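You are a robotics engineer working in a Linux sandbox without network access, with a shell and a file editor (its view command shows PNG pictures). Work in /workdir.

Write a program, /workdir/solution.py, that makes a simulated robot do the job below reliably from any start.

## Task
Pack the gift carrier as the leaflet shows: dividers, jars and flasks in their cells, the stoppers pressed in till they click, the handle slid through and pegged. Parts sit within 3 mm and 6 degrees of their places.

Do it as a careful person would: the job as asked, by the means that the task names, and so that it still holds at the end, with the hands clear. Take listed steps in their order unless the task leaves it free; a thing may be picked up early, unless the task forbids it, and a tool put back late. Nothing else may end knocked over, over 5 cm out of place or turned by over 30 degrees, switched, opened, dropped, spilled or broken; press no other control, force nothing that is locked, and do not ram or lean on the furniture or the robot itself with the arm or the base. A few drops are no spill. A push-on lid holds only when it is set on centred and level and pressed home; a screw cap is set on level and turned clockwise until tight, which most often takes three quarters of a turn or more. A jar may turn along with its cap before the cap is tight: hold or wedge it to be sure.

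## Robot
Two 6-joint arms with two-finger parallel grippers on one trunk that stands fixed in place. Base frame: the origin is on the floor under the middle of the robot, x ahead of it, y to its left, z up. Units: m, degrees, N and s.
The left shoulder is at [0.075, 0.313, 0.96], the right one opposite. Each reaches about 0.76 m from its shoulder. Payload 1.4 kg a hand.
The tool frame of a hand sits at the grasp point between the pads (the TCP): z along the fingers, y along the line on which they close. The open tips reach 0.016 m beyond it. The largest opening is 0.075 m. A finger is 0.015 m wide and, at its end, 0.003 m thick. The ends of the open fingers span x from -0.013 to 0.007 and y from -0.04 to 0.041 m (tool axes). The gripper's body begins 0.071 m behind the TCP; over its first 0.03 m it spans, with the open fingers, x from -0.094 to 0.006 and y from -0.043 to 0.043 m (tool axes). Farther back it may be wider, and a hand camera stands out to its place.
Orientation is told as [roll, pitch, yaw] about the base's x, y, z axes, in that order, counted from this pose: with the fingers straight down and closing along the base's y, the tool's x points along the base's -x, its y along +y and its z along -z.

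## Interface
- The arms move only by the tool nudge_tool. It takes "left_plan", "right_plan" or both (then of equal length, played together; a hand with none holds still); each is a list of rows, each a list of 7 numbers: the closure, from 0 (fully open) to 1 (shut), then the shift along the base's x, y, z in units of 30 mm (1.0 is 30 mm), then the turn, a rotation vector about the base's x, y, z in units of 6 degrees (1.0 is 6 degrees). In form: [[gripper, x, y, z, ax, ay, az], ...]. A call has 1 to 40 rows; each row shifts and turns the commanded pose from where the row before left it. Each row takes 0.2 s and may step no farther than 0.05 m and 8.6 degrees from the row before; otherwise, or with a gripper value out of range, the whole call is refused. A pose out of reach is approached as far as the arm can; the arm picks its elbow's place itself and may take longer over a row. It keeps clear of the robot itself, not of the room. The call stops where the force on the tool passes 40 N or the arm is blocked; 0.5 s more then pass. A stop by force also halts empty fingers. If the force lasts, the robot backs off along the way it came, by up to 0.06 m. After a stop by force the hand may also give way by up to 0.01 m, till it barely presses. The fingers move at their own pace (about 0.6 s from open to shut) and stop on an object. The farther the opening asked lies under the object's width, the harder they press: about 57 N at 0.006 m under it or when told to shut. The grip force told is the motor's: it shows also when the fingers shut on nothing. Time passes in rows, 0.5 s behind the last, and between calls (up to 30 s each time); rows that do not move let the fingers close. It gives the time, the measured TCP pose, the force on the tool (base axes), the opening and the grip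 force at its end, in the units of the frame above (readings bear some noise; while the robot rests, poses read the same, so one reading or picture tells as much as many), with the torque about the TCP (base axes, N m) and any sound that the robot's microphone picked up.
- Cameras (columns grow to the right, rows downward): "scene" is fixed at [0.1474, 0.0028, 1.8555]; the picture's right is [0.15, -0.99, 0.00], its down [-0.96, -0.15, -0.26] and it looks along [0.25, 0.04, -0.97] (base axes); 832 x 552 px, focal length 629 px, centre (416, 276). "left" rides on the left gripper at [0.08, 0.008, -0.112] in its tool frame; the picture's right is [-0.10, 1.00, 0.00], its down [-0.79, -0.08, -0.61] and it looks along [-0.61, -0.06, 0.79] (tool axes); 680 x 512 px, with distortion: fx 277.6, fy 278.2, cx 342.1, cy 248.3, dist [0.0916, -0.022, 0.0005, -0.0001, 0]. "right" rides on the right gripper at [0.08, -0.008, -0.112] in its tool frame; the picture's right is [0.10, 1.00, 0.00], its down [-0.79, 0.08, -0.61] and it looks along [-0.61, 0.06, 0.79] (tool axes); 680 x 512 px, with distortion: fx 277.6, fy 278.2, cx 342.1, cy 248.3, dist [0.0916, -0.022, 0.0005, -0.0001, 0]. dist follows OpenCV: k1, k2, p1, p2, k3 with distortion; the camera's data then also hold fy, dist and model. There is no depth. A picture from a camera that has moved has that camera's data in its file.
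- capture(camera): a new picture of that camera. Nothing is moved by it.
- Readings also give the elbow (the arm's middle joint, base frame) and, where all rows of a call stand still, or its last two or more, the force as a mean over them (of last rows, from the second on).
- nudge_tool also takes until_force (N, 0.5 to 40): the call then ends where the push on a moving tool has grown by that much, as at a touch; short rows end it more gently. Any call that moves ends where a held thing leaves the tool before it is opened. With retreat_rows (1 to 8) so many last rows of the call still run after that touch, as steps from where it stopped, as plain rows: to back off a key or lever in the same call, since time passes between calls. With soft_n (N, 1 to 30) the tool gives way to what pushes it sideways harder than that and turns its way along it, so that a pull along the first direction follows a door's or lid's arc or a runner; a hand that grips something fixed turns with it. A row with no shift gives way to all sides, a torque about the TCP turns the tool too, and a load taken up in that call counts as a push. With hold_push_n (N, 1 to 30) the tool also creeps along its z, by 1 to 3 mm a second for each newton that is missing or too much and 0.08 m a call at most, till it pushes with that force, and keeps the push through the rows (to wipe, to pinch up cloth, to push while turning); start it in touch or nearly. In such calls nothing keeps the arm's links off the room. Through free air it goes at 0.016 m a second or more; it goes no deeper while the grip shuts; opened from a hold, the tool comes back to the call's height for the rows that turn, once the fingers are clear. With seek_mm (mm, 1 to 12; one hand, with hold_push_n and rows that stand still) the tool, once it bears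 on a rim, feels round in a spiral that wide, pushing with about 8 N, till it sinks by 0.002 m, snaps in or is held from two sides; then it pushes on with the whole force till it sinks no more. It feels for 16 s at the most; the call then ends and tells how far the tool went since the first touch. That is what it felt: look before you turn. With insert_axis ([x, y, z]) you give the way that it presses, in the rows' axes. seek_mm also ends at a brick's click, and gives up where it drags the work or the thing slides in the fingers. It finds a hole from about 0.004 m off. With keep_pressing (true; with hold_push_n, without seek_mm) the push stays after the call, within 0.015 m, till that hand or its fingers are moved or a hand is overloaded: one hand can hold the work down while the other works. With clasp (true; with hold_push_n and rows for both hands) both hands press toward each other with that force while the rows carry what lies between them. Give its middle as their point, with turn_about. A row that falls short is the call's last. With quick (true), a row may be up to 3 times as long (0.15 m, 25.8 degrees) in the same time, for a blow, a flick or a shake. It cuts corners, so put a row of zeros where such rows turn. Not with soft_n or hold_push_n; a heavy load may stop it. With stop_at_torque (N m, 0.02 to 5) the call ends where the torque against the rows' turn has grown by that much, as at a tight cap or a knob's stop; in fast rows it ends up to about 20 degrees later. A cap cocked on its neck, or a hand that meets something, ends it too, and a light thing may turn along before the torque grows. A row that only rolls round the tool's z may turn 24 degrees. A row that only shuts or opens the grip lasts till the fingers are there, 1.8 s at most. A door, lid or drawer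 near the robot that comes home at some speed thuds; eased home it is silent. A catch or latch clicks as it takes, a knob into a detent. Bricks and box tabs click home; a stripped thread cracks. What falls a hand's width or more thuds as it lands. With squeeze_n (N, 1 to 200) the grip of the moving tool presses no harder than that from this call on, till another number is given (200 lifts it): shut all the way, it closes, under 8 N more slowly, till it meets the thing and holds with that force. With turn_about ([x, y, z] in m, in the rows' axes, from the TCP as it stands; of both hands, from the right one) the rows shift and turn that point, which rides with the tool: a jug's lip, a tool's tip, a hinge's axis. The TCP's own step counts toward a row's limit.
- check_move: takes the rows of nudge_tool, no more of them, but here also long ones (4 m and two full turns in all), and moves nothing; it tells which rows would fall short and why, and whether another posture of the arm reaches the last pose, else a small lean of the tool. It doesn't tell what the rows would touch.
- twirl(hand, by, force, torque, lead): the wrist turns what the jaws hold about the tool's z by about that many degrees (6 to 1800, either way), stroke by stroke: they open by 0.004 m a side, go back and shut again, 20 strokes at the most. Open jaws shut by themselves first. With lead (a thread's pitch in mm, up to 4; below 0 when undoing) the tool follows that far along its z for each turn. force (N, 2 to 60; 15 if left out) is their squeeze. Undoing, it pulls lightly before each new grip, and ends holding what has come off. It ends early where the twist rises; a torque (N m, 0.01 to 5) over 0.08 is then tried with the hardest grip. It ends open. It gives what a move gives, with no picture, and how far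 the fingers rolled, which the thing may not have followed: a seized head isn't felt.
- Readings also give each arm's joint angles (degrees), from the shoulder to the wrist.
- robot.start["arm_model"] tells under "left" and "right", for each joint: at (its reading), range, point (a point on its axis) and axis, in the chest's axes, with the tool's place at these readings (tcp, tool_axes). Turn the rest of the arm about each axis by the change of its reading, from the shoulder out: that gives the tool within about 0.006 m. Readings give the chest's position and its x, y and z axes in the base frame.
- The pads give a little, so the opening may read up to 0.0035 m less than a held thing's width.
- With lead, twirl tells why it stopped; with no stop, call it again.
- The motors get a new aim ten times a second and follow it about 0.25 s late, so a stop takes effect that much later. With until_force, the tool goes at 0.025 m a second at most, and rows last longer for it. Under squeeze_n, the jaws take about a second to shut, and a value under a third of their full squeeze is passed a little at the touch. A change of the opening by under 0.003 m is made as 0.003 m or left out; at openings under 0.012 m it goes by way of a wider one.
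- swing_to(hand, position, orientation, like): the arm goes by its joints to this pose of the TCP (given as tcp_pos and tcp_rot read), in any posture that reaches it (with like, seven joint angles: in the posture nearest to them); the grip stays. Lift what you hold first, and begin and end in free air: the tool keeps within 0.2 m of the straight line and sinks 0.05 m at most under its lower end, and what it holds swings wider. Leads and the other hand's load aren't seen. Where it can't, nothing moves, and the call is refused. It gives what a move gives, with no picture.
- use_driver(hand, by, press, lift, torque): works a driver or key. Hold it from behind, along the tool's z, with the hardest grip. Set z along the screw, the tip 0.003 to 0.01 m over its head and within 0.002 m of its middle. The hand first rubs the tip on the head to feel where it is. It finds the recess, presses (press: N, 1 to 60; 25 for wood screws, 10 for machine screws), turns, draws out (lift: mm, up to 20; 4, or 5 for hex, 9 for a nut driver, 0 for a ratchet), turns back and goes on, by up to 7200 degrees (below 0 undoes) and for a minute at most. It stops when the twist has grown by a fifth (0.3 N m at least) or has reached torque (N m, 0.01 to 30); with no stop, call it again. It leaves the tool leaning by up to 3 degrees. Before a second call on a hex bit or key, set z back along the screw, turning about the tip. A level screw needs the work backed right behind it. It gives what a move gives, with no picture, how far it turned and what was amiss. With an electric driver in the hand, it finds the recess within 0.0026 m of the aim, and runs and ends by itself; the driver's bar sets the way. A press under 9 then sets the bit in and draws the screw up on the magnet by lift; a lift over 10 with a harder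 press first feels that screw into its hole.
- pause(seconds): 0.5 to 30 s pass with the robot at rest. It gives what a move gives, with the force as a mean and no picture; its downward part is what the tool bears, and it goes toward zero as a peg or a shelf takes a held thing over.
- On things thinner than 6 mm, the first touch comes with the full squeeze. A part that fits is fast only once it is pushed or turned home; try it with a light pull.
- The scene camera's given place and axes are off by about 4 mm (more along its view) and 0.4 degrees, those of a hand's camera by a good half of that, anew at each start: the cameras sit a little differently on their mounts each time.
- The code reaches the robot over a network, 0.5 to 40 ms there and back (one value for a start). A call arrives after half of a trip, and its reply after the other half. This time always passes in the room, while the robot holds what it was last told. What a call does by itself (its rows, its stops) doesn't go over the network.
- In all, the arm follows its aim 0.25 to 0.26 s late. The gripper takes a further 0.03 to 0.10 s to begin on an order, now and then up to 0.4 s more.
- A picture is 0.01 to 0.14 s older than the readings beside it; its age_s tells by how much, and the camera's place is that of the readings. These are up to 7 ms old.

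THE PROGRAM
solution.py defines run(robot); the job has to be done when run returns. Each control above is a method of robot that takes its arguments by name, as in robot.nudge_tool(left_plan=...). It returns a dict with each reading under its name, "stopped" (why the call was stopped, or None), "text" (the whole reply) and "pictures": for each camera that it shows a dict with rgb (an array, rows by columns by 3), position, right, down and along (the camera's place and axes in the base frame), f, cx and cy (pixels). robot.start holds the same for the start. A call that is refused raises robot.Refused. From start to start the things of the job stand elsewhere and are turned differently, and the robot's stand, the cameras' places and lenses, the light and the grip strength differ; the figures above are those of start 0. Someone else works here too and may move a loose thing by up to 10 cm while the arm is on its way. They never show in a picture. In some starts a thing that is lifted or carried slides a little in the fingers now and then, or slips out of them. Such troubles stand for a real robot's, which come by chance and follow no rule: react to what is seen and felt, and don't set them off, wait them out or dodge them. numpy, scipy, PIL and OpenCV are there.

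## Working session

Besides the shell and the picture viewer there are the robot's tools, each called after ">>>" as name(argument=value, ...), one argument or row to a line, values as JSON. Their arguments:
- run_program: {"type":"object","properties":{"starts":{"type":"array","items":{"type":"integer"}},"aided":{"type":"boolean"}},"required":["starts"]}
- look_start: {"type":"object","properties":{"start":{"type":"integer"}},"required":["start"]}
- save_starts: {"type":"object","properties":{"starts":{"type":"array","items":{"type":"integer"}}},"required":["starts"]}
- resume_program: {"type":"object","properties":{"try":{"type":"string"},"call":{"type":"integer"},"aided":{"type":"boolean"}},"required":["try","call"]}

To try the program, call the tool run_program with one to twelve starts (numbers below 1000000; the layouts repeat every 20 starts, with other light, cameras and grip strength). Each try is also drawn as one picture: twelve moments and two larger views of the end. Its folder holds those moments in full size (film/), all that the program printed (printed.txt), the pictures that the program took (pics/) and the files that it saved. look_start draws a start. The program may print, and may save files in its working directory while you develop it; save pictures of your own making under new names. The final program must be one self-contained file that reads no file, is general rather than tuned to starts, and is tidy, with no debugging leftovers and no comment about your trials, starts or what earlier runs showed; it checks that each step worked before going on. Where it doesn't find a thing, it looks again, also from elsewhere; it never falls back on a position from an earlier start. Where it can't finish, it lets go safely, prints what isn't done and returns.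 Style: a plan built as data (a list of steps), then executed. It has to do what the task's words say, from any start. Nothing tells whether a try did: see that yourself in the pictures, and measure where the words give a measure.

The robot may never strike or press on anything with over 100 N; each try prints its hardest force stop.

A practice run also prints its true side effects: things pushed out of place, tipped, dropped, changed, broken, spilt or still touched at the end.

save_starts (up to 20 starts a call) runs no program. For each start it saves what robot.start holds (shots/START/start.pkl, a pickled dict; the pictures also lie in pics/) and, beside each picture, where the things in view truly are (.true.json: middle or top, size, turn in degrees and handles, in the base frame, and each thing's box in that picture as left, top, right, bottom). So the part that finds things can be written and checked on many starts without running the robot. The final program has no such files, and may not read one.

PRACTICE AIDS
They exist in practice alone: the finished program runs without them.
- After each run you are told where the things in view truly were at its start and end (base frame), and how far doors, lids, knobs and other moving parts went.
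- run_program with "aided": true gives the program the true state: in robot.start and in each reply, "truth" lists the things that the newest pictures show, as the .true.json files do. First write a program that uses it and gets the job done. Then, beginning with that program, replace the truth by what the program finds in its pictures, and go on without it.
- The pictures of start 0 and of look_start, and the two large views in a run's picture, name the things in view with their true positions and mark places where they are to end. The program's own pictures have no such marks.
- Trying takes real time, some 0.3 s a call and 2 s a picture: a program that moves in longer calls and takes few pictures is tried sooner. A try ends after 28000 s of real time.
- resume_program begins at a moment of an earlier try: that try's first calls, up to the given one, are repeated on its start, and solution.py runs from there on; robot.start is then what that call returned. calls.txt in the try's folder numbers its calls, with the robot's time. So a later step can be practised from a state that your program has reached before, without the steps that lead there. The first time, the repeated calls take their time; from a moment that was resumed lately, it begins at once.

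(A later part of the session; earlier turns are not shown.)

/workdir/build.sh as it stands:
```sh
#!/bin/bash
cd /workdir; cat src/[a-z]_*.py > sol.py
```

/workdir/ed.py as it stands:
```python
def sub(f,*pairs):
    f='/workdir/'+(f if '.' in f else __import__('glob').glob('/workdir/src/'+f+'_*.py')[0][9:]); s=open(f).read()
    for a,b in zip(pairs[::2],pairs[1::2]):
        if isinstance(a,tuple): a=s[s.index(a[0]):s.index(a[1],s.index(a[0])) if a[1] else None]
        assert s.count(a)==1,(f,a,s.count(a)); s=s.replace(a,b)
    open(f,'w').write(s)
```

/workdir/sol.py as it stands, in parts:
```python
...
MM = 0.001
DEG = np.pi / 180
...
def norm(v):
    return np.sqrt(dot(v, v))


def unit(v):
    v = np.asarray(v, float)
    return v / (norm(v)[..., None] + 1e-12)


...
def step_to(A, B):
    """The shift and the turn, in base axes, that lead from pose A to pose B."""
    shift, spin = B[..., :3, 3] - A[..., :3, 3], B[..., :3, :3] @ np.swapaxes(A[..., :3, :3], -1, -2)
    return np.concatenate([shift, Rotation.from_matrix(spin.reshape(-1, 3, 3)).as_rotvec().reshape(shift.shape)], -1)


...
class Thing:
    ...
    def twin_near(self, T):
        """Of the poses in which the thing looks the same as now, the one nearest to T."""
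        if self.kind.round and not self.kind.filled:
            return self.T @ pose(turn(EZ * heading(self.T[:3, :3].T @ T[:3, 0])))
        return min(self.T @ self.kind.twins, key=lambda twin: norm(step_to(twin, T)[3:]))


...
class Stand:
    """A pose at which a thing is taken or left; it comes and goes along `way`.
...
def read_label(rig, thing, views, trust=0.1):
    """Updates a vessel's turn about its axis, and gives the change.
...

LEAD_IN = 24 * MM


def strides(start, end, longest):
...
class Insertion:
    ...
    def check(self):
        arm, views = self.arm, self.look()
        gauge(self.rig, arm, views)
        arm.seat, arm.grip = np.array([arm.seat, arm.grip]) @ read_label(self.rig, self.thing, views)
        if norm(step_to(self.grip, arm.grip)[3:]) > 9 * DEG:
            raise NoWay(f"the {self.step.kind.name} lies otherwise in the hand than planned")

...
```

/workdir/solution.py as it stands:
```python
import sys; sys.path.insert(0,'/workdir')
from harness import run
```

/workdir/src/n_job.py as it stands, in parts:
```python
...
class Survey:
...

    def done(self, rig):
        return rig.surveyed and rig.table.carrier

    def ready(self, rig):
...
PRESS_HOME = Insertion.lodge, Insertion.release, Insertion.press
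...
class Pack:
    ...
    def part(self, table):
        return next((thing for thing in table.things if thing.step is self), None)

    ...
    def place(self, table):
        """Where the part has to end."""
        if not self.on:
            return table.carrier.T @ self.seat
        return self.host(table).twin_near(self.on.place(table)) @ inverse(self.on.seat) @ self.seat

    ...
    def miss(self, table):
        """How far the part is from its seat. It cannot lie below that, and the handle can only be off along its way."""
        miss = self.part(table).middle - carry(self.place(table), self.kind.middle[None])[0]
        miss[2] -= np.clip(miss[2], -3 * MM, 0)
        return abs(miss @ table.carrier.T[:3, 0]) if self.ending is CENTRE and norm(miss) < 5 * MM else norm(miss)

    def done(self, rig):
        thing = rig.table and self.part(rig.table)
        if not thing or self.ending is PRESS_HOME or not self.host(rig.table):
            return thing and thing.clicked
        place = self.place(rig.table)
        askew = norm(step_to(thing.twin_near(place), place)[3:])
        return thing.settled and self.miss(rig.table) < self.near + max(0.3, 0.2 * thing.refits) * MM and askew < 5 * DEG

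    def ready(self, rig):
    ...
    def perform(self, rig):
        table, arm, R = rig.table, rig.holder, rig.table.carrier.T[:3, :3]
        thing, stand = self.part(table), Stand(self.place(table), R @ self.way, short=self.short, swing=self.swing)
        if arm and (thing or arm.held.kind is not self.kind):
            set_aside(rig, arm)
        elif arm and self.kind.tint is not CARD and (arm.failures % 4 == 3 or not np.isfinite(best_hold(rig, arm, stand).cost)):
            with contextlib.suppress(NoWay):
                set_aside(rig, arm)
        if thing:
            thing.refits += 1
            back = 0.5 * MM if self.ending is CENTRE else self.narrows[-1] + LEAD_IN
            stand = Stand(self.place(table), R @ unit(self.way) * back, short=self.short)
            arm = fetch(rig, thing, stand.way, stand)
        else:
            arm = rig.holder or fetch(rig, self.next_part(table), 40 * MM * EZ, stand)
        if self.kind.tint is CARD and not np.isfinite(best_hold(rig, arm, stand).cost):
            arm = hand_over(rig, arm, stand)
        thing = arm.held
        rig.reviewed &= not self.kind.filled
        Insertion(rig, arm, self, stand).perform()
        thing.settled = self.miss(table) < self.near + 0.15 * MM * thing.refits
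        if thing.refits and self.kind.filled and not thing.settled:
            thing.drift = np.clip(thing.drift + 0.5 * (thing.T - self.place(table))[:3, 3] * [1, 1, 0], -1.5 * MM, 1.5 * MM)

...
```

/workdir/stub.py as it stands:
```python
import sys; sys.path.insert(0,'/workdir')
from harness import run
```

```bash
cd /workdir && python - <<'EOF'
from ed import sub
sub('m', '''        arm.seat, arm.grip = np.array([arm.seat, arm.grip]) @ read_label(self.rig, self.thing, views)
''', '''        if self.at > WELL_LIT:
            arm.seat, arm.grip = np.array([arm.seat, arm.grip]) @ read_label(self.rig, self.thing, views)
''', '''LEAD_IN = 24 * MM
''', '''LEAD_IN = 24 * MM
WELL_LIT = 60 * MM  # From this height over its seat on, a vessel's label is out of the carrier's shadow.
''')
sub('n', '''        place = self.place(rig.table)
        askew = norm(step_to(thing.twin_near(place), place)[3:])
        return thing.settled and self.miss(rig.table) < self.near + max(0.3, 0.2 * thing.refits) * MM and askew < 5 * DEG
''', '''        near = self.near + max(0.3, 0.2 * thing.refits) * MM
        return thing.settled and self.miss(rig.table) < near and self.askew(rig.table) < 5 * DEG
''', '''    def done(self, rig):
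        thing = rig.table and self.part(rig.table)
        if not thing or self.ending is PRESS_HOME''', '''    def askew(self, table):
        return norm(step_to(self.part(table).twin_near(self.place(table)), self.place(table))[3:])

    def done(self, rig):
        thing = rig.table and self.part(rig.table)
        if not thing or self.ending is PRESS_HOME''', '''            stand = Stand(self.place(table), R @ unit(self.way) * back, short=self.short)
''', '''            if not self.kind.filled or self.askew(table) < 12 * DEG:
                stand = Stand(self.place(table), R @ unit(self.way) * back, short=self.short)
''')
EOF
./build.sh; echo '{"troubles":16}' > cfg.json; cp stub.py solution.py; sed -n '/def perform/,/def next_part/p' src/n_job.py | tail -32
```

```text
        return thing.settled and self.miss(rig.table) < near and self.askew(rig.table) < 5 * DEG

    def ready(self, rig):
        thing = rig.table and self.part(rig.table)
        return rig.table and self.host(rig.table) and not (thing and thing.refits > 3)

    def perform(self, rig):
        table, arm, R = rig.table, rig.holder, rig.table.carrier.T[:3, :3]
        thing, stand = self.part(table), Stand(self.place(table), R @ self.way, short=self.short, swing=self.swing)
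        if arm and (thing or arm.held.kind is not self.kind):
            set_aside(rig, arm)
        elif arm and self.kind.tint is not CARD and (arm.failures % 4 == 3 or not np.isfinite(best_hold(rig, arm, stand).cost)):
            with contextlib.suppress(NoWay):
                set_aside(rig, arm)
        if thing:
            thing.refits += 1
            back = 0.5 * MM if self.ending is CENTRE else self.narrows[-1] + LEAD_IN
            if not self.kind.filled or self.askew(table) < 12 * DEG:
                stand = Stand(self.place(table), R @ unit(self.way) * back, short=self.short)
            arm = fetch(rig, thing, stand.way, stand)
        else:
            arm = rig.holder or fetch(rig, self.next_part(table), 40 * MM * EZ, stand)
        if self.kind.tint is CARD and not np.isfinite(best_hold(rig, arm, stand).cost):
            arm = hand_over(rig, arm, stand)
        thing = arm.held
        rig.reviewed &= not self.kind.filled
        Insertion(rig, arm, self, stand).perform()
        thing.settled = self.miss(table) < self.near + 0.15 * MM * thing.refits
        if thing.refits and self.kind.filled and not thing.settled:
            thing.drift = np.clip(thing.drift + 0.5 * (thing.T - self.place(table))[:3, 3] * [1, 1, 0], -1.5 * MM, 1.5 * MM)

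    def next_part(self, table):
```

>>> run_program(
  starts=[182,186,190,192,195,197],
  aided=true,
)

```text
start 182: the program ran to its end; ended at 1827 s after 1227 calls; force stops 0; side effects: none; picture: runs/062_start182/film.png
truly, at the start (base frame, m): gift carrier middle [0.406, 0.036, 0.846], turned -66.0 degrees; long card divider middle [0.554, -0.296, 0.798], turned -96.0 degrees; carrier handle middle [0.405, -0.279, 0.787], turned -96.0 degrees; small ajvar jar middle [0.411, 0.211, 0.818], turned 5.0 degrees; brandy flask middle [0.551, 0.53, 0.787], turned -178.0 degrees; small plum butter jar middle [0.418, 0.408, 0.818], turned -90.0 degrees; brandy flask middle [0.516, 0.356, 0.827], turned 144.0 degrees; small apricot jar middle [0.406, 0.321, 0.818], turned 0.0 degrees; brandy flask middle [0.507, 0.209, 0.827], turned 99.0 degrees; short card divider middle [0.505, -0.29, 0.798], turned -96.0 degrees; handle peg middle [0.319, -0.388, 0.777], turned 177.0 degrees; short card divider middle [0.457, -0.285, 0.798], turned -96.0 degrees; handle peg middle [0.475, -0.38, 0.777], turned 53.0 degrees; flask stopper middle [0.36, 0.421, 0.784], turned 15.0 degrees; flask stopper middle [0.284, 0.369, 0.772], turned 70.0 degrees; flask stopper middle [0.482, 0.425, 0.783], turned -141.0 degrees
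truly, at the end (base frame, m): gift carrier middle [0.369, 0.004, 0.846], turned -89.0 degrees; long card divider middle [0.369, 0.005, 0.794], turned -89.0 degrees; carrier handle middle [0.406, -0.279, 0.787], turned -96.0 degrees; small ajvar jar middle [0.336, 0.068, 0.814], turned -87.0 degrees; brandy flask middle [0.401, 0.07, 0.823], turned -90.0 degrees; small plum butter jar middle [0.337, 0.004, 0.814], turned -89.0 degrees; brandy flask middle [0.403, -0.061, 0.823], turned -89.0 degrees; small apricot jar middle [0.338, -0.059, 0.814], turned -91.0 degrees; brandy flask middle [0.402, 0.005, 0.823], turned -89.0 degrees; short card divider middle [0.37, -0.028, 0.794], turned -179.0 degrees; handle peg middle [0.317, -0.388, 0.777], turned 177.0 degrees; short card divider middle [0.369, 0.037, 0.794], turned -179.0 degrees; handle peg middle [0.474, -0.381, 0.777], turned 53.0 degrees; flask stopper middle [0.403, -0.061, 0.883], turned -52.0 degrees; flask stopper middle [0.402, 0.005, 0.883], turned -105.0 degrees; flask stopper middle [0.401, 0.07, 0.883], turned 152.0 degrees
3@211 the flask lies otherwise in the hand than planned check
3@226 the flask lies otherwise in the hand than planned check<pass_through
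3@279 the flask lies otherwise in the hand than planned check
3@398 refit mine -1.7 -0.4 0.5 | true -1.5 -0.6 -0.0 tilt 0 yaw 0 mine 0
5@540 the flask lies otherwise in the hand than planned check
3@669 refit mine 2.8 0.1 -0.4 | true 2.5 -0.7 -0.0 tilt 0 yaw 0 mine 0
3@698 refit mine -1.9 -0.7 -0.9 | true -1.5 -1.6 -0.0 tilt 0 yaw 0 mine 0
9@890 refit mine 1.4 -0.8 -0.6 | true 1.3 -0.4 0.5 tilt 0 yaw 2 mine 0
9@924 refit mine 1.9 -2.2 -0.4 | true 3.3 -2.4 0.5 tilt 0 yaw 2 mine 0
9@1042 refit mine 2.6 -0.6 0.3 | true 2.3 -0.4 0.5 tilt 0 yaw 2 mine 2
9@1070 refit mine 2.4 -2.4 -0.4 | true 3.3 -2.4 0.5 tilt 0 yaw 2 mine -0
10@1104 refit mine -1.8 1.1 -0.3 | true -1.6 1.5 0.5 tilt 0 yaw 1 mine 1
11@1139 refit mine -2.1 0.4 0.8 | true -1.6 0.4 0.5 tilt 0 yaw 0 mine 0
11@1171 refit mine -1.5 -2.2 -0.4 | true -2.7 -1.6 0.5 tilt 0 yaw -1 mine -0
11@1206 refit mine 1.0 1.7 -0.7 | true 0.4 2.4 0.5 tilt 0 yaw -1 mine 0
11@1222 the left arm was stopped on its way: row 23 (right hand): t travel<watch<watch
undone [11, 12, 13, 14] calls 1227 real 1763

start 186: the program ran to its end; ended at 1553 s after 1110 calls; force stops 0; side effects: none; picture: runs/062_start186/film.png
truly, at the start (base frame, m): gift carrier middle [0.426, 0.081, 0.846], turned -76.0 degrees; long card divider middle [0.547, -0.198, 0.798], turned -88.0 degrees; carrier handle middle [0.397, -0.202, 0.787], turned -88.0 degrees; small ajvar jar middle [0.436, 0.267, 0.818], turned 15.0 degrees; brandy flask middle [0.521, 0.59, 0.787], turned 2.0 degrees; small plum butter jar middle [0.428, 0.573, 0.788], turned 2.0 degrees; brandy flask middle [0.518, 0.37, 0.827], turned -90.0 degrees; small apricot jar middle [0.418, 0.37, 0.818], turned -90.0 degrees; brandy flask middle [0.518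, 0.282, 0.827], turned -90.0 degrees; short card divider middle [0.497, -0.199, 0.798], turned -88.0 degrees; handle peg middle [0.364, -0.295, 0.777], turned -108.0 degrees; short card divider middle [0.449, -0.201, 0.798], turned -88.0 degrees; handle peg middle [0.334, -0.319, 0.777], turned 17.0 degrees; flask stopper middle [0.362, 0.447, 0.783], turned -125.0 degrees; flask stopper middle [0.333, 0.37, 0.784], turned -90.0 degrees; flask stopper middle [0.333, 0.187, 0.773], turned -60.0 degrees
truly, at the end (base frame, m): gift carrier middle [0.379, 0.06, 0.846], turned -87.0 degrees; long card divider middle [0.38, 0.06, 0.794], turned -87.0 degrees; carrier handle middle [0.379, 0.06, 0.909], turned -87.0 degrees; small ajvar jar middle [0.343, 0.121, 0.814], turned -86.0 degrees; brandy flask middle [0.408, 0.126, 0.823], turned -87.0 degrees; small plum butter jar middle [0.347, 0.057, 0.814], turned -88.0 degrees; brandy flask middle [0.411, 0.063, 0.823], turned -88.0 degrees; small apricot jar middle [0.351, -0.007, 0.814], turned -87.0 degrees; brandy flask middle [0.414, -0.002, 0.823], turned -86.0 degrees; short card divider middle [0.382, 0.028, 0.794], turned -177.0 degrees; handle peg middle [0.385, -0.055, 0.914], turned -169.0 degrees; short card divider middle [0.378, 0.092, 0.794], turned -177.0 degrees; handle peg middle [0.373, 0.175, 0.914], turned -160.0 degrees; flask stopper middle [0.411, 0.063, 0.883], turned -164.0 degrees; flask stopper middle [0.414, -0.002, 0.883], turned 106.0 degrees; flask stopper middle [0.408, 0.126, 0.883], turned 47.0 degrees
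10@661 the plum butter jar lies otherwise in the hand than planned check
11@781 refit mine -1.6 0.3 0.2 | true -2.1 1.0 0.5 tilt 0 yaw -1 mine 0
11@810 refit mine -1.9 -0.3 -0.0 | true -3.3 -0.9 0.5 tilt 0 yaw -1 mine 0
3@844 refit mine -2.0 -0.4 -0.4 | true -0.7 0.1 -0.0 tilt 0 yaw 0 mine -0
3@878 refit mine 1.9 -0.3 -0.3 | true 2.3 -0.1 -0.0 tilt 0 yaw 0 mine -0
12@1040 refit mine -2.0 -0.2 -0.9 | true -2.0 0.1 -1.0 tilt 0
true 1.1 1.0 1.5 1.6 1.5 0.5 1.5 1.4 0.6 2.2 1.4 1.3 0.2 0.9 0.9
undone [] calls 1110 real 1503

start 190: the program ran to its end; ended at 1241 s after 875 calls; force stops 0; side effects: none; picture: runs/062_start190/film.png
truly, at the start (base frame, m): gift carrier middle [0.425, 0.036, 0.846], turned -93.0 degrees; long card divider middle [0.492, -0.233, 0.798], turned -85.0 degrees; carrier handle middle [0.343, -0.247, 0.787], turned -85.0 degrees; small ajvar jar middle [0.368, 0.232, 0.818], turned -90.0 degrees; brandy flask middle [0.457, 0.42, 0.827], turned -92.0 degrees; small plum butter jar middle [0.37, 0.446, 0.818], turned 111.0 degrees; brandy flask middle [0.468, 0.32, 0.827], turned -90.0 degrees; small apricot jar middle [0.358, 0.315, 0.818], turned 64.0 degrees; brandy flask middle [0.473, 0.204, 0.827], turned 86.0 degrees; short card divider middle [0.443, -0.238, 0.798], turned -85.0 degrees; handle peg middle [0.309, -0.24, 0.777], turned -166.0 degrees; short card divider middle [0.395, -0.242, 0.798], turned -85.0 degrees; handle peg middle [0.308, -0.363, 0.777], turned -157.0 degrees; flask stopper middle [0.256, 0.219, 0.784], turned -61.0 degrees; flask stopper middle [0.225, 0.304, 0.771], turned -59.0 degrees; flask stopper middle [0.264, 0.465, 0.773], turned 37.0 degrees
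truly, at the end (base frame, m): gift carrier middle [0.372, 0.035, 0.846], turned -90.0 degrees; long card divider middle [0.372, 0.036, 0.794], turned -90.0 degrees; carrier handle middle [0.372, 0.036, 0.909], turned -90.0 degrees; small ajvar jar middle [0.341, 0.1, 0.814], turned -90.0 degrees; brandy flask middle [0.405, -0.03, 0.823], turned -90.0 degrees; small plum butter jar middle [0.34, 0.035, 0.814], turned -90.0 degrees; brandy flask middle [0.405, 0.036, 0.823], turned -91.0 degrees; small apricot jar middle [0.341, -0.029, 0.814], turned -90.0 degrees; brandy flask middle [0.404, 0.1, 0.823], turned -91.0 degrees; short card divider middle [0.372, 0.003, 0.794], turned -180.0 degrees; handle peg middle [0.371, 0.152, 0.914], turned 18.0 degrees; short card divider middle [0.372, 0.068, 0.794], turned -180.0 degrees; handle peg middle [0.373, -0.081, 0.914], turned -166.0 degrees; flask stopper middle [0.405, -0.03, 0.883], turned 150.0 degrees; flask stopper middle [0.404, 0.1, 0.883], turned 172.0 degrees; flask stopper middle [0.405, 0.036, 0.883], turned -52.0 degrees
11@605 the apricot jar lies otherwise in the hand than planned check
4@669 refit mine 0.1 1.9 -0.7 | true -0.1 1.5 -0.0 tilt 0 yaw 0 mine 0
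true 1.1 0.7 0.7 0.3 1.1 0.3 0.3 1.0 0.3 1.8 0.7 1.8 1.0 1.2 0.7
undone [] calls 875 real 1228

start 192: the program ran to its end; ended at 1473 s after 1058 calls; force stops 0; side effects: none; picture: runs/062_start192/film.png
truly, at the start (base frame, m): gift carrier middle [0.432, 0.008, 0.846], turned -101.0 degrees; long card divider middle [0.543, -0.265, 0.798], turned -90.0 degrees; carrier handle middle [0.393, -0.265, 0.787], turned -90.0 degrees; small ajvar jar middle [0.401, 0.248, 0.818], turned -88.0 degrees; brandy flask middle [0.509, 0.43, 0.827], turned 147.0 degrees; small plum butter jar middle [0.409, 0.441, 0.818], turned -108.0 degrees; brandy flask middle [0.514, 0.328, 0.827], turned -86.0 degrees; small apricot jar middle [0.414, 0.322, 0.818], turned -86.0 degrees; brandy flask middle [0.501, 0.206, 0.827], turned -61.0 degrees; short card divider middle [0.493, -0.265, 0.798], turned -90.0 degrees; handle peg middle [0.35, -0.397, 0.777], turned -11.0 degrees; short card divider middle [0.445, -0.265, 0.798], turned -90.0 degrees; handle peg middle [0.309, -0.382, 0.777], turned -58.0 degrees; flask stopper middle [0.294, 0.121, 0.773], turned -115.0 degrees; flask stopper middle [0.329, 0.317, 0.784], turned -86.0 degrees; flask stopper middle [0.334, 0.229, 0.784], turned -86.0 degrees
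truly, at the end (base frame, m): gift carrier middle [0.397, -0.001, 0.846], turned -92.0 degrees; long card divider middle [0.397, -0.001, 0.794], turned -92.0 degrees; carrier handle middle [0.396, 0.0, 0.909], turned -92.0 degrees; small ajvar jar middle [0.366, 0.065, 0.814], turned -92.0 degrees; brandy flask middle [0.43, 0.0, 0.823], turned -93.0 degrees; small plum butter jar middle [0.365, 0.001, 0.814], turned -91.0 degrees; brandy flask middle [0.431, 0.062, 0.823], turned -93.0 degrees; small apricot jar middle [0.362, -0.064, 0.814], turned -92.0 degrees; brandy flask middle [0.427, -0.065, 0.823], turned -93.0 degrees; short card divider middle [0.396, -0.034, 0.794], turned 178.0 degrees; handle peg middle [0.4, 0.116, 0.914], turned -79.0 degrees; short card divider middle [0.398, 0.031, 0.794], turned 178.0 degrees; handle peg middle [0.393, -0.116, 0.914], turned 175.0 degrees; flask stopper middle [0.431, 0.062, 0.883], turned -173.0 degrees; flask stopper middle [0.427, -0.066, 0.883], turned -113.0 degrees; flask stopper middle [0.43, 0.0, 0.883], turned -54.0 degrees
3@242 refit mine 1.6 -0.2 0.0 | true 0.8 0.8 -0.0 tilt 0 yaw -1 mine -0
4@287 the left arm was stopped on its way: row 6 (left hand): the travel<hover<__init__
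5@423 refit mine 0.9 -1.3 0.7 | true -1.3 1.2 -0.0 tilt 0 yaw -1 mine -0
4@796 refit mine 1.2 2.5 -0.5 | true 0.7 1.5 -0.0 tilt 0 yaw -2 mine -0
10@824 refit mine 1.7 1.5 -0.7 | true -0.0 1.5 0.5 tilt 0 yaw 1 mine 0
13@985 refit mine -1.5 -2.0 0.6 | true -1.0 -1.1 -1.0 tilt 0
true 0.5 0.7 0.7 2.1 2.0 1.0 1.1 1.9 1.1 0.6 1.4 1.5 1.4 1.1 1.4
undone [] calls 1058 real 1424

start 195: the program ran to its end; ended at 1347 s after 977 calls; force stops 0; side effects: none; picture: runs/062_start195/film.png
truly, at the start (base frame, m): gift carrier middle [0.475, 0.054, 0.846], turned -89.0 degrees; long card divider middle [0.553, -0.244, 0.798], turned -84.0 degrees; carrier handle middle [0.404, -0.26, 0.787], turned -84.0 degrees; small ajvar jar middle [0.418, 0.232, 0.818], turned -90.0 degrees; brandy flask middle [0.509, 0.537, 0.787], turned 180.0 degrees; small plum butter jar middle [0.37, 0.529, 0.788], turned 2.0 degrees; brandy flask middle [0.518, 0.32, 0.827], turned -90.0 degrees; small apricot jar middle [0.418, 0.32, 0.818], turned -90.0 degrees; brandy flask middle [0.518, 0.232, 0.827], turned -90.0 degrees; short card divider middle [0.503, -0.249, 0.798], turned -84.0 degrees; handle peg middle [0.348, -0.375, 0.777], turned -132.0 degrees; short card divider middle [0.455, -0.254, 0.798], turned -84.0 degrees; handle peg middle [0.367, -0.234, 0.777], turned -3.0 degrees; flask stopper middle [0.307, 0.465, 0.774], turned -8.0 degrees; flask stopper middle [0.288, 0.389, 0.774], turned -146.0 degrees; flask stopper middle [0.29, 0.281, 0.774], turned -171.0 degrees
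truly, at the end (base frame, m): gift carrier middle [0.381, 0.015, 0.846], turned -92.0 degrees; long card divider middle [0.381, 0.015, 0.794], turned -92.0 degrees; carrier handle middle [0.381, 0.016, 0.909], turned -92.0 degrees; small ajvar jar middle [0.351, 0.082, 0.814], turned -93.0 degrees; brandy flask middle [0.417, 0.079, 0.823], turned -93.0 degrees; small plum butter jar middle [0.349, 0.016, 0.814], turned -92.0 degrees; brandy flask middle [0.415, 0.013, 0.823], turned -92.0 degrees; small apricot jar middle [0.346, -0.049, 0.814], turned -93.0 degrees; brandy flask middle [0.411, -0.052, 0.823], turned -91.0 degrees; short card divider middle [0.38, -0.017, 0.794], turned -2.0 degrees; handle peg middle [0.385, 0.131, 0.914], turned -180.0 degrees; short card divider middle [0.382, 0.048, 0.794], turned -2.0 degrees; handle peg middle [0.378, -0.1, 0.914], turned -152.0 degrees; flask stopper middle [0.417, 0.079, 0.883], turned -77.0 degrees; flask stopper middle [0.411, -0.052, 0.883], turned 87.0 degrees; flask stopper middle [0.415, 0.013, 0.883], turned 169.0 degrees
2@191 refit mine -1.1 -2.2 6.7 | true -0.5 1.0 0.5 tilt 0
12@875 refit mine -3.3 -0.4 -1.1 | true -3.0 -0.1 -1.0 tilt 0
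true 0.5 0.8 0.8 0.7 1.6 0.9 0.7 1.6 0.9 1.0 0.8 0.7 1.0 1.1 2.3
undone [] calls 977 real 1353

start 197: the program ran to its end; ended at 1352 s after 957 calls; force stops 0; side effects: none; picture: runs/062_start197/film.png
truly, at the start (base frame, m): gift carrier middle [0.469, 0.138, 0.846], turned -95.0 degrees; long card divider middle [0.599, -0.143, 0.798], turned -87.0 degrees; carrier handle middle [0.45, -0.151, 0.787], turned -87.0 degrees; small ajvar jar middle [0.468, 0.332, 0.818], turned -90.0 degrees; brandy flask middle [0.598, 0.55, 0.827], turned 123.0 degrees; small plum butter jar middle [0.444, 0.625, 0.788], turned 4.0 degrees; brandy flask middle [0.564, 0.398, 0.827], turned 90.0 degrees; small apricot jar middle [0.468, 0.42, 0.818], turned -90.0 degrees; brandy flask middle [0.567, 0.314, 0.827], turned 12.0 degrees; short card divider middle [0.549, -0.146, 0.798], turned -87.0 degrees; handle peg middle [0.401, -0.279, 0.777], turned 21.0 degrees; short card divider middle [0.502, -0.148, 0.798], turned -87.0 degrees; handle peg middle [0.509, -0.251, 0.777], turned 148.0 degrees; flask stopper middle [0.34, 0.501, 0.773], turned -37.0 degrees; flask stopper middle [0.523, 0.482, 0.783], turned -167.0 degrees; flask stopper middle [0.338, 0.353, 0.774], turned 8.0 degrees
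truly, at the end (base frame, m): gift carrier middle [0.411, 0.126, 0.846], turned -89.0 degrees; long card divider middle [0.411, 0.126, 0.794], turned -89.0 degrees; carrier handle middle [0.41, 0.126, 0.909], turned -88.0 degrees; small ajvar jar middle [0.376, 0.19, 0.814], turned -89.0 degrees; brandy flask middle [0.441, 0.193, 0.823], turned -88.0 degrees; small plum butter jar middle [0.378, 0.126, 0.814], turned -89.0 degrees; brandy flask middle [0.445, 0.061, 0.823], turned -90.0 degrees; small apricot jar middle [0.38, 0.061, 0.814], turned -88.0 degrees; brandy flask middle [0.443, 0.127, 0.823], turned -89.0 degrees; short card divider middle [0.412, 0.094, 0.794], turned -179.0 degrees; handle peg middle [0.407, 0.242, 0.914], turned 167.0 degrees; short card divider middle [0.41, 0.159, 0.794], turned 1.0 degrees; handle peg middle [0.413, 0.01, 0.914], turned 132.0 degrees; flask stopper middle [0.443, 0.127, 0.883], turned -91.0 degrees; flask stopper middle [0.441, 0.193, 0.883], turned 143.0 degrees; flask stopper middle [0.445, 0.061, 0.883], turned -101.0 degrees
3@260 the flask lies otherwise in the hand than planned check
10@746 refit mine -0.6 2.1 0.1 | true 0.4 1.5 0.5 tilt 0 yaw -1 mine -1
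true 0.5 0.8 0.8 0.6 0.6 1.8 0.7 0.6 1.8 1.3 1.1 0.9 1.0 1.6 0.5
undone [] calls 957 real 1337
```

```bash
cd /workdir; grep -n -E "STEP|done|TROUBLE| label|pick" runs/062_start182/dev.txt | cut -c1-230 | sed -n 8,150p
```

```text
8:  51 done -2 t 102 real 192 
9:  51 STEP -1 drawing the carrier ne
10:  51  pick carrier left at 403.2 26.5 846.4 up 1.00 grip -64.5 -67.6 46.0 lean -0 tilt 0 cost 0.1 play 7.5
15:  68 done -1 t 156 real 221 
16:  68 STEP 0 the long divider at 0 
17:  69  pick long divider right at 551.8 -305.9 797.9 up 1.00 grip -49.9 0.0 50.0 lean -7 tilt 7 cost 0.8 play 7.5
29: 112 done 0 t 217 real 287 mine 0.6 -0.3 0.3 | true 0.0 -0.0 0.5 tilt 0
30: 112 STEP 1 the short divider at -
31: 112  pick short divider right at 454.4 -295.2 797.8 up 1.00 grip -37.9 0.0 50.0 lean -7 tilt 7 cost 0.3 play 7.5
40: 152 done 1 t 272 real 344 mine -0.2 -0.1 0.1 | true -0.5 -0.4 0.5 tilt 0
41: 152 STEP 2 the short divider at 3
42: 152  pick short divider right at 502.4 -300.4 798.0 up 1.00 grip 28.1 0.0 50.0 lean -7 tilt 7 cost 0.3 play 7.5
51: 192 done 2 t 326 real 408 mine 0.7 0.2 1.0 | true 0.5 0.4 0.5 tilt 0
52: 192 STEP 3 the flask at 65 mm fro
53: 193  pick flask left at 504.6 200.4 826.8 up 1.00 grip -0.4 0.2 99.9 lean -13 tilt 15 cost 1.2 play 7.5
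59: 211    label flask lr z 841 d -10.0 yawerr -6.2
60: 211 TROUBLE NoWay the flask lies otherwise in the hand than planned check
62: 215 NOT done 3 t 368 real 447 
63: 215 STEP 3 the flask at 65 mm fro
66: 219    label flask lr z 841 d -0.5 yawerr -7.2
70: 226    label flask lr z 848 d -18.0 yawerr -25.1
71: 226 TROUBLE NoWay the flask lies otherwise in the hand than planned check<pass_through
73: 230 NOT done 3 t 387 real 470 
74: 230 STEP -2 finding the parts
76: 249 done -2 t 426 real 520 
77: 249 STEP 3 the flask at 65 mm fro
81: 261    label flask ll z 761 d 1.5 yawerr -23.9
82: 261  pick flask left at 369.1 527.9 818.1 up 1.00 grip -3.8 -2.8 103.8 lean -50 tilt 56 cost 1.2 play 7.5
88: 279    label flask lr z 837 d 23.0 yawerr -0.2
89: 279 TROUBLE NoWay the flask lies otherwise in the hand than planned check
91: 283 NOT done 3 t 484 real 584 
92: 283 STEP -2 finding the parts
94: 300 done -2 t 516 real 623 
95: 300 STEP 3 the flask at 65 mm fro
99: 312    label flask ll z 761 d -1.0 yawerr -1.0
100: 312  pick flask left at 513.7 346.9 827.4 up 1.00 grip -0.2 -0.4 100.1 lean 7 tilt 14 cost 0.2 play 7.5
107: 338    label flask ll z 760 d -0.0 yawerr 2.1
108: 338  pick flask left at 364.5 532.0 818.0 up 1.00 grip -0.4 0.2 99.8 lean -19 tilt 21 cost 0.6 play 7.5
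114: 357    label flask lr z 842 d -1.5 yawerr 0.1
121: 397    label flask lr z 767 d 0.0 yawerr 0.0
122: 398 NOT done 3 t 648 real 748 mine -1.7 -0.4 0.5 | true -1.5 -0.6 -0.0 tilt 0 yaw 0 mine 0
123: 398 STEP 3 the flask at 65 mm fro
124: 399  pick flask right at 399.8 -67.7 824.1 up 1.00 grip -0.3 0.4 100.1 lean 5 tilt 7 cost 0.2 play 7.5
133: 426    label flask rl z 766 d -0.0 yawerr 0.0
134: 427 done 3 t 690 real 778 mine 1.6 -0.1 -0.4 | true 0.5 -0.6 -0.0 tilt 0 yaw 0 mine 0
135: 427 STEP 4 the flask at 0 mm from
136: 428  pick flask left at 531.5 1.5 818.4 up 1.00 grip 0.3 0.3 100.2 lean -20 tilt 28 cost 0.4 play 7.5
142: 446    label flask lr z 838 d 0.5 yawerr -0.4
149: 469    label flask lr z 766 d 0.0 yawerr -1.2
150: 470 done 4 t 744 real 821 mine 1.1 -0.9 -0.0 | true 0.5 -0.5 -0.0 tilt 0 yaw 1 mine -0
151: 470 STEP 5 the flask at -65 mm fr
152: 470  pick flask left at 548.6 519.7 787.0 up -0.02 grip -0.0 -0.0 35.5 lean 91 tilt 17 cost 3.1 play 3.5
159: 496    label flask ll z 788 d -157.0 yawerr 178.3 lying
160: 496  pick flask left at 368.0 530.0 787.4 up -0.02 grip -0.3 -0.2 99.6 lean -43 tilt 42 cost 0.6 play 7.5
167: 522    label flask ll z 759 d -0.0 yawerr -119.1
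168: 522  pick flask left at 362.2 524.2 816.7 up 1.00 grip 0.3 0.4 100.1 lean -5 tilt 7 cost 0.3 play 7.5
174: 540    label flask lr z 843 d 118.0 yawerr -0.0
175: 540 TROUBLE NoWay the flask lies otherwise in the hand than planned check
177: 544 NOT done 5 t 874 real 943 
178: 544 STEP -2 finding the parts
180: 565 done -2 t 914 real 988 
181: 565 STEP 5 the flask at -65 mm fr
185: 577    label flask ll z 761 d -0.0 yawerr -0.5
186: 577  pick flask left at 367.1 529.4 818.1 up 1.00 grip 0.5 0.0 100.1 lean -7 tilt 7 cost 0.4 play 7.5
192: 596    label flask lr z 845 d 1.0 yawerr 0.4
199: 619    label flask lr z 765 d 0.0 yawerr 0.8
200: 620 done 5 t 994 real 1056 mine -0.4 0.5 -0.4 | true -0.5 0.6 -0.0 tilt 0 yaw -1 mine -0
201: 620 STEP 6 the stopper at 65 mm f
202: 620  pick stopper left at 357.3 411.9 784.5 up 1.00 grip -6.2 0.0 30.2 lean -35 tilt 34 cost 0.4 play 7.5
214: 669 done 6 t 1060 real 1107 mine 2.3 -0.1 -0.4 | true 2.6 -0.7 0.1 tilt 0
215: 669 STEP 3 the flask at 65 mm fro
216: 670  pick flask right at 400.5 -70.9 822.1 up 1.00 grip -0.3 0.4 100.1 lean 5 tilt 7 cost 0.2 play 7.5
225: 697    label flask rl z 764 d -0.0 yawerr 0.3
226: 698 NOT done 3 t 1100 real 1140 mine -1.9 -0.7 -0.9 | true -1.5 -1.6 -0.0 tilt 0 yaw 0 mine 0
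227: 698 STEP 3 the flask at 65 mm fro
228: 698  pick flask right at 399.2 -68.3 821.9 up 1.00 grip -0.3 0.4 100.1 lean 5 tilt 7 cost 0.2 play 7.5
237: 725    label flask rl z 765 d -0.0 yawerr -0.1
238: 726 done 3 t 1137 real 1175 mine 1.6 1.2 -0.7 | true 0.5 0.4 -0.0 tilt 0 yaw 0 mine -0
239: 726 STEP 7 the stopper at 0 mm fr
240: 727  pick stopper left at 281.7 359.9 772.4 up 0.36 grip 8.2 0.0 24.1 lean 63 tilt 6 cost 0.1 play 7.5
247: 753  pick stopper left at 364.1 530.4 772.9 up 0.02 grip 7.0 0.0 29.6 lean 35 tilt 54 cost 1.0 play 7.5
259: 805 done 7 t 1247 real 1267 mine 0.7 0.1 0.5 | true -0.4 0.5 0.1 tilt 0
260: 805 STEP 8 the stopper at -65 mm 
261: 805  pick stopper left at 479.6 415.6 783.8 up 1.00 grip -2.3 0.0 31.8 lean -14 tilt 14 cost 0.1 play 7.5
273: 848 done 8 t 1305 real 1321 mine -0.5 0.6 -0.6 | true -0.4 0.6 0.1 tilt 0
274: 848 STEP 9 the ajvar jar at -65 m
275: 848  pick ajvar jar left at 408.7 201.8 817.9 up 1.00 grip 0.1 -0.1 93.0 lean -6 tilt 7 cost 0.3 play 7.5
281: 866    label ajvar jar lr z 843 d -0.0 yawerr -0.4
288: 889    label ajvar jar lr z 765 d 0.0 yawerr -1.9
289: 890 NOT done 9 t 1361 real 1374 mine 1.4 -0.8 -0.6 | true 1.3 -0.4 0.5 tilt 0 yaw 2 mine 0
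290: 890 STEP 9 the ajvar jar at -65 m
291: 890  pick ajvar jar left at 333.0 58.1 813.4 up 1.00 grip 0.5 -0.2 93.0 lean -0 tilt 1 cost 0.4 play 7.5
300: 923    label ajvar jar lr z 766 d 0.0 yawerr -2.0
301: 924 NOT done 9 t 1405 real 1413 mine 1.9 -2.2 -0.4 | true 3.3 -2.4 0.5 tilt 0 yaw 2 mine 0
302: 924 STEP 9 the ajvar jar at -65 m
303: 924  pick ajvar jar left at 330.0 57.5 813.6 up 1.00 grip 0.5 -0.2 93.0 lean -0 tilt 2 cost 0.4 play 7.5
312: 951    label ajvar jar lr z 766 d 1.5 yawerr -0.7
313: 952 done 9 t 1440 real 1446 mine 1.8 -0.6 -0.1 | true 2.3 -0.4 0.5 tilt 0 yaw 2 mine 1
314: 952 STEP 10 the plum butter jar at
315: 952  pick plum butter jar left at 415.5 398.8 818.0 up 1.00 grip -0.3 -0.5 93.0 lean -11 tilt 21 cost 0.6 play 7.5
321: 970    label plum butter jar lr z 839 d -3.0 yawerr -1.2
328: 993    label plum butter jar lr z 766 d 0.5 yawerr -0.2
329: 994 done 10 t 1496 real 1496 mine -1.5 0.4 0.3 | true -1.6 1.5 0.5 tilt 0 yaw 1 mine 1
330: 994 STEP 11 the apricot jar at 65 
331: 994  pick apricot jar left at 403.6 312.1 818.3 up 1.00 grip -1.5 -1.1 94.6 lean -23 tilt 28 cost 0.4 play 7.5
337:1012    label apricot jar lr z 844 d 1.0 yawerr 0.7
344:1035    label apricot jar lr z 766 d 0.0 yawerr 0.3
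345:1036 done 11 t 1549 real 1538 mine -1.0 -0.4 0.1 | true -1.6 0.4 0.5 tilt 0 yaw 0 mine 0
346:1036 STEP 11.5 checking the vessels
349:1042    label ajvar jar lr z 766 d 0.5 yawerr -0.2
351:1042    label plum butter jar lr z 766 d -0.0 yawerr -0.2
353:1042    label flask lr z 766 d 0.0 yawerr -0.2
355:1042    label flask lr z 765 d -0.0 yawerr -0.1
357:1042    label flask lr z 766 d 0.0 yawerr 0.8
359:1042    label apricot jar lr z 766 d 0.0 yawerr 0.3
360:1042 done 11.5 t 1565 real 1547 
367:1042 STEP 9 the ajvar jar at -65 m
368:1042  pick ajvar jar left at 332.3 56.4 814.3 up 1.00 grip 0.5 -0.2 93.0 lean -0 tilt 1 cost 0.4 play 7.5
377:1069    label ajvar jar lr z 766 d -0.0 yawerr -2.0
378:1070 NOT done 9 t 1606 real 1580 mine 2.4 -2.4 -0.4 | true 3.3 -2.4 0.5 tilt 0 yaw 2 mine -0
379:1070 STEP 9 the ajvar jar at -65 m
380:1070  pick ajvar jar left at 329.5 57.1 813.6 up 1.00 grip 0.1 -0.1 93.0 lean -6 tilt 6 cost 0.5 play 7.5
389:1097    label ajvar jar lr z 766 d -0.0 yawerr -1.4
390:1098 done 9 t 1642 real 1613 mine 0.3 -0.2 -0.3 | true 0.3 0.6 0.5 tilt 0 yaw 2 mine 1
391:1098 STEP 11.5 checking the vessels
394:1104    label ajvar jar lr z 766 d 1.0 yawerr -0.4
396:1104    label plum butter jar lr z 766 d -0.0 yawerr -0.2
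398:1104    label flask lr z 765 d 0.0 yawerr -0.2
400:1104    label flask lr z 765 d -0.0 yawerr -0.1
402:1104    label flask lr z 766 d 0.0 yawerr 0.8
404:1104    label apricot jar lr z 767 d -0.0 yawerr 0.3
405:1104 done 11.5 t 1659 real 1622 
412:1104 STEP 10 the plum butter jar at
413:1104  pick plum butter jar right at 335.0 -4.6 813.7 up 1.00 grip 0.6 -0.7 92.9 lean 20 tilt 28 cost 0.5 play 7.5
425:1138    label plum butter jar rl z 766 d 0.5 yawerr 0.2
426:1139 done 10 t 1705 real 1664 mine -0.5 0.1 -0.5 | true -0.7 0.5 0.5 tilt 0 yaw 0 mine 0
427:1139 STEP 11 the apricot jar at 65 
428:1139  pick apricot jar right at 335.3 -68.3 814.8 up 1.00 grip -0.5 -0.2 93.0 lean -0 tilt 0 cost 0.4 play 7.5
437:1170    label apricot jar rl z 766 d -0.0 yawerr 1.0
438:1171 NOT done 11 t 1747 real 1700 mine -1.5 -2.2 -0.4 | true -2.7 -1.6 0.5 tilt 0 yaw -1 mine -0
439:1171 STEP 11 the apricot jar at 65 
440:1171  pick apricot jar right at 332.7 -69.8 813.9 up 1.00 grip -0.5 -0.2 93.0 lean -0 tilt 1 cost 0.5 play 7.5
452:1205    label apricot jar rl z 766 d 0.0 yawerr 1.0
```

```bash
cd /workdir && cat src/h_arm.py; grep -n TROUBLE runs/062_start192/dev.txt | cut -c1-400
```

```text
# ---------------------------------------------------------------- moving an arm

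ROOM, SAG = 20 * MM, 8 * MM
FIRM, HARDEST = 16, 34
LIGHT_SQUEEZE, FULL_SQUEEZE = 6, 200
STRETCHED = 28 * DEG
OUT_OF_REACH = "out of reach"
JOINT_COST = np.array([0.45, 0.4, 0.3, 0.2, 0.17, 0.12])


def expect(stopped, what):
    if stopped:
        raise (NoWay if stopped == OUT_OF_REACH else Trouble)(f"{what}: {stopped}")


class Route:
    """The search for a free way to some joint angles. Near its ends it may be as tight as they are."""

    def __init__(self, arm, goal, opening):
        self.arm, self.solids, self.care = arm, arm.rig.obstacles(arm), 1
        self.openings = np.linspace(arm.opening, opening, round(abs(opening - arm.opening) / (35 * MM) + 1.4))
        self.load = carry(arm.grip, arm.held.kind.skin) if arm.held else ()
        self.ends = np.array([arm.q, goal])
        self.places, self.spare = arm.chain.place(self.ends), self.clearance(self.ends) - 1 * MM

    def clearance(self, q):
        return np.min([self.arm.clearance(q, self.solids, opening, self.load) for opening in self.openings], axis=0)

    def lean(self, q):
        """How far a vessel in the hand is from upright."""
        arm = self.arm
        return angle_between((arm.chain.place(q) @ arm.grip)[:, :3, 2], EZ) if arm.held and arm.held.kind.filled else 0 * q[:, 0]

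    def free(self, q):
        apart = step_to(self.places[:, None], self.arm.chain.place(q))
        need = np.min(self.spare[:, None] + self.care * (0.2 * norm(apart[..., :3]) + 0.015 * norm(apart[..., 3:])), axis=0)
        clear = self.clearance(q) > np.minimum(need, self.care * ROOM)
        return clear & (self.lean(q) < self.lean(self.ends).max() + 18 * DEG / max(self.care, 0.45))

    def passable(self, starts, ends):
        """For pairs of joint angles: whether the straight way from one to the other is free."""
        starts, steps = np.broadcast_arrays(starts, ends - starts)
        lengths, clear, parts = norm(steps * JOINT_COST), np.ones(len(steps), bool), 1
        while (clear & (lengths > 0.008 * parts)).any():
            todo = clear & (lengths > 0.008 * parts)
            q = starts[todo] + steps[todo] * (np.arange(parts)[:, None, None] + 0.5) / parts
            clear[todo] = self.free(q.reshape(-1, 6)).reshape(parts, -1).all(axis=0)
            parts *= 2
        return clear

    def waypoints(self, count, spread):
        """Free joint angles, drawn from round about both ends and the way between them."""
        chain, draw, (start, goal) = self.arm.chain, self.arm.rig.draw, self.ends
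        blend, size = np.clip(draw.uniform(-0.7, 1.7, (1000, 1)), 0, 1), draw.uniform(size=(1000, 1))
        detours = size * draw.normal([-0.02, 0, 0.09, 0, 0, 0], [0.06, 0.06, 0.07, 0.1, 0.1, 0.3], (1000, 6))
        q = chain.solve(stepped(chain.place(start + blend * (goal - start)), detours))
        q = q + spread * size * draw.normal(size=q.shape) * (draw.uniform(size=size.shape) < 0.7)
        q = q[chain.slack(q) > 3 * DEG]
        return q[self.free(q)][:count]

    def find(self):
        start, goal = self.ends
        if self.arm.chain.slack(goal) < 0 or self.spare[1] < -8 * MM:
            raise NoWay(f"the {self.arm.side} arm cannot get there")
        if self.passable(start, goal[None])[0]:
            return self.ends
        for count, spread, self.care in ((50, 0, 1), (120, 0.2, 1), (150, 0.45, 0.7), (150, 0.8, 0.5), (200, 0.1, 0.3), (200, 0.5, 0.1)):
            q = self.waypoints(count, spread)
            first, last = (np.r_[end[None], q[self.passable(end, q)]] for end in self.ends)
            paths = np.stack(np.broadcast_arrays(start, first[:, None], last, goal), -2).reshape(-1, 4, 6)
            lengths = norm(np.diff(paths, axis=1) * JOINT_COST)
            order = np.argsort(np.sum(lengths + 0.03 * (lengths > 0), axis=1))
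            order = np.r_[order[:60], order[60::len(order) // 500 + 1]]
            for batch in np.array_split(order, len(order) // 30 + 1):
                for k in batch[self.passable(paths[batch, 1], paths[batch, 2])]:
                    return paths[k, np.r_[True, lengths[k] > 0]]
        raise NoWay(f"no free way for the {self.arm.side} arm")


class Arm:
    """An arm with its hand. `goal` is the true pose that it is sent to, and `lead` what its soft joints need on top."""

    def __init__(self, rig, side):
        self.rig, self.side = rig, side
        self.chain = Chain(rig.reply, side)
        self.body, self.hand = hand_solids(side), hand_balls(side)
        self.aim, self.lead = self.read, np.zeros(6)
        self.closure, self.squeeze, self.last_squeeze = 0.0, FULL_SQUEEZE, FULL_SQUEEZE
        self.held = self.grip = self.seat = None
        self.offsets = []
        self.refuge, self.failures = None, 0

    def reading(self, name):
        return self.rig.reply[f"{self.side}_{name}"]

    @property
    def read(self):
        return pose(Rotation.from_euler("xyz", self.reading("tcp_rot"), degrees=True).as_matrix() @ DOWN, self.reading("tcp_pos"))

    @property
    def q(self):
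        return self.chain.true_angles(self.read)

    @property
    def T(self):
        return self.chain.place(self.q)

    @property
    def goal(self):
        return self.chain.place(self.chain.true_angles(stepped(self.aim, -self.lead)))

    @property
    def opening(self):
        return self.reading("opening")

    def grasps(self, width):
        return self.opening > 1 * MM and abs(self.opening - width) < min(4 * MM, 0.6 * width)

    def links(self, q):
        """Both ends and the radius of the upper arm, the forearm and the two parts of the wrist."""
        _, points, axes = self.chain.frames(q)
        shoulder, elbow, bend, wrist = np.moveaxis(points[..., 1:5, :], -2, 0)
        across = axes[..., 4, :]
        ends = [(shoulder, elbow), (elbow, bend), (bend, wrist + 0.05 * across), (wrist, wrist + 0.07 * across)]
        return [(*np.moveaxis(carry(self.chain.stand, np.stack(pair, -2)), -2, 0), radius)
                for pair, radius in zip(ends, (0.05, 0.048, 0.042, 0.038))]

    def solids(self, q):
        rods = [rod(a + radius * unit(a - b), b + radius * unit(b - a), radius + SAG / 2) for a, b, radius in self.links(q)]
        return sum(rods, (self.body + finger_solids(self.opening)).at(self.chain.place(q)))

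    def pieces(self, T, opening):
        """The hand, its camera and the arm as convex sets of points, for what they cover in a picture."""
        hand = [carry(T, piece) for piece in finger_pieces(opening) + self.body.skins(0.02)]
        return hand + [rod(*link).skins(0.04)[0] for link in self.links(self.chain.solve(T))]

    def balls(self, q, opening, load=()):
        """Middles and radii of balls that fill the arm at a stack of joint angles; `load` are points that ride with the tool."""
        middles, radii, spread = self.hand
        T, load = self.chain.place(q), np.reshape(load, (-1, 3))
        points, radii = [carry(T, middles + np.multiply.outer(opening, spread)), carry(T, load)], [radii, np.zeros(len(load))]
        for (a, b, radius), count in zip(self.links(q)[1:], (7, 3, 3)):
            points.append(np.linspace(a, b, count, axis=-2))
            radii.append(np.full(count, radius + SAG))
        return np.concatenate(points, -2), np.concatenate(radii)

    def clearance(self, q, solids, opening, load=()):
        return solids.gap(*self.balls(q, opening, load)).min(axis=-1)

    def send(self, aims, rest=0):
        """Commands a run of poses, as they are read, and tells why the call was stopped, if it was."""
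        aims = np.array([self.aim, *aims] + [[self.aim, *aims][-1]] * rest)
        rows = np.c_[np.full(len(aims) - 1, self.closure), step_to(aims[:-1], aims[1:]) / np.repeat([30 * MM, 6 * DEG], 3)]
        for first in range(0, len(rows), 40):
            options = {} if self.squeeze == self.last_squeeze else {"squeeze_n": self.squeeze}
            self.rig.reply = self.rig.robot.nudge_tool(**{f"{self.side}_plan": rows[first:first + 40].tolist()}, **options)
            self.aim, self.last_squeeze = aims[first:first + 41][-1], self.squeeze
            self.rig.snapped |= "snap" in self.rig.reply["text"]
            stopped = self.rig.reply["stopped"] or (OUT_OF_REACH if OUT_OF_REACH in self.rig.reply["text"] else None)
            if self.held:
                self.rig.table.put(self.held, self.T @ self.grip)
            if stopped:
                self.aim, self.lead = self.read, np.zeros(6)
                return stopped
        return None

    def paced(self, poses, pace):
        """Poses along a finely sampled path, one for each row, that start and end gently."""
        steps, bends = step_to(poses[:-1], poses[1:]), np.abs(np.diff(np.nan_to_num(self.chain.angles(poses)[:, 2])))
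        along = np.r_[0, np.cumsum(np.max([norm(steps[:, :3]), 0.3 * norm(steps[:, 3:]), 0.25 * bends], axis=0) + 1e-9)]
        count = int(along[-1] / pace + 1.9)
        speeds = np.minimum(1, 0.4 * np.minimum(np.arange(count) + 1, count - np.arange(count)))
        while along[-1] / speeds.sum() * speeds.max() > pace:
            speeds = np.insert(speeds, len(speeds) // 2, min(1, speeds.max() + 0.2))
        at = np.interp(np.cumsum(speeds) / speeds.sum() * along[-1], along, np.arange(len(along)))
        whole = np.minimum(at.astype(int), len(steps) - 1)
        return list(stepped(poses[whole], steps[whole] * (at - whole)[:, None]))

    def line(self, *targets, pace=12 * MM, rest=1):
        """Moves the tool in straight lines through true poses."""
        aims = []
        for a, b in zip((self.goal, *targets), targets):
            q = self.chain.solve(stepped(a, step_to(a, b) * np.linspace(0, 1, 12)[:, None]))
            if self.chain.slack(q).min() <= np.clip(self.chain.slack(q[0]) - 1 * DEG, -9 * DEG, -2 * DEG):
                raise NoWay("the way leads out of reach")
            aims += self.paced(stepped(self.chain.as_read(q), self.lead), pace)
        return self.send(aims, rest)

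    def steer(self, goal, point, way, gains, give):
        """Changes the lead by shares of what a point of the tool misses its goal by: along the way, aside and in turn."""
        T = self.T
        miss, spin = (carry(goal, point[None]) - carry(T, point[None]))[0], gains[2] * step_to(T, goal)[3:]
        aside = miss - way * (miss @ way)
        change = gains[0] * way * (miss @ way) + gains[1] * unit(aside) * max(norm(aside) - give, 0)
        self.lead = self.lead + np.r_[change - np.cross(spin, T[:3, :3] @ point), spin]
        return miss @ way

    def creep(self, goals, point=np.zeros(3), give=0.0, turning=0.3):
        """Takes a point that rides with the tool along a row of poses, a call for each, making up for the joints' friction.

        Where the point is guided by what it touches, it may `give` sideways by so much.
        """
        for goal in goals:
            end, start, here = carry(np.array([goal, self.goal, self.T]), point[None])[:, 0]
            way = unit(end - start)
            expect(self.line(goal, pace=8 * MM, rest=0), f"the {self.side} arm was stopped")
            lag = self.steer(goal, point, way, (0.5, 0.65, turning), give)
            if self.reading("ft_force") @ way < -FIRM or lag > 6 * MM + norm(np.cross(start - here, way)) or norm(self.lead[:3]) > 22 * MM:
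                raise Blocked(f"the {self.side} hand is held up")

    def press(self, goal, point, way):
        """Pushes harder and harder, keeping a point of the tool in line, till something snaps home; then eases off."""
        aims, lead = [], self.lead
        while not self.rig.snapped and self.reading("ft_force") @ way > -HARDEST and len(aims) < 20:
            aims.append(self.aim)
            self.lead = self.lead + np.r_[3 * MM * way, 0, 0, 0]
            if self.line(goal, rest=0):
                aims, lead = [self.aim], np.zeros(6)
                break
            self.steer(goal, point, way, (0, 0.9, 0.3), 0)
        self.lead = lead
        self.send(aims[::-1], rest=1)

    def relax(self):
        """Stops pressing on whatever the hand touches."""
        self.lead = np.zeros(6)
        return self.send(self.paced(np.array([self.aim, self.read]), 12 * MM))

    def open_to(self, opening):
        self.closure = float(np.clip(1 - opening / OPEN, 0, 1))
        return self.send([], rest=2)

    def travel(self, goal, opening=None, rest=2, tries=3):
        """Goes to true joint angles round all that is known to stand in the way, setting the opening meanwhile.

        A stretched arm sways, so it is given more time to come to rest. The robot's own aim cannot be read
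        and may drift from the one noted here, which is therefore drawn towards where the empty hand stops.
        """
        path = Route(self, goal, self.opening if opening is None else opening).find()
        if opening is not None:
            self.closure = 1 - opening / OPEN
        self.lead, self.refuge = np.zeros(6), None
        aims = []
        for a, b in zip(path, path[1:]):
            poses = stepped(self.chain.as_read(np.linspace(a, b, 40)), self.lead)
            aims += self.paced(poses if aims else np.r_[self.aim[None], poses[1:]], (28 if self.held else 40) * MM)
        stopped = self.send(aims, rest + 4 * int(goal[2] < STRETCHED))
        if stopped == OUT_OF_REACH and tries > 1:
            return self.travel(goal, opening, rest, tries - 1)
        if not self.held:
            self.aim = stepped(self.aim, 0.25 * step_to(self.aim, self.read))
        return expect(stopped, f"the {self.side} arm was stopped on its way")


86: 287 TROUBLE Trouble the left arm was stopped on its way: stopped in row 6 (left hand): the held thing left the tool; the commanded pose is now the measured one travel<hover<__init__
```

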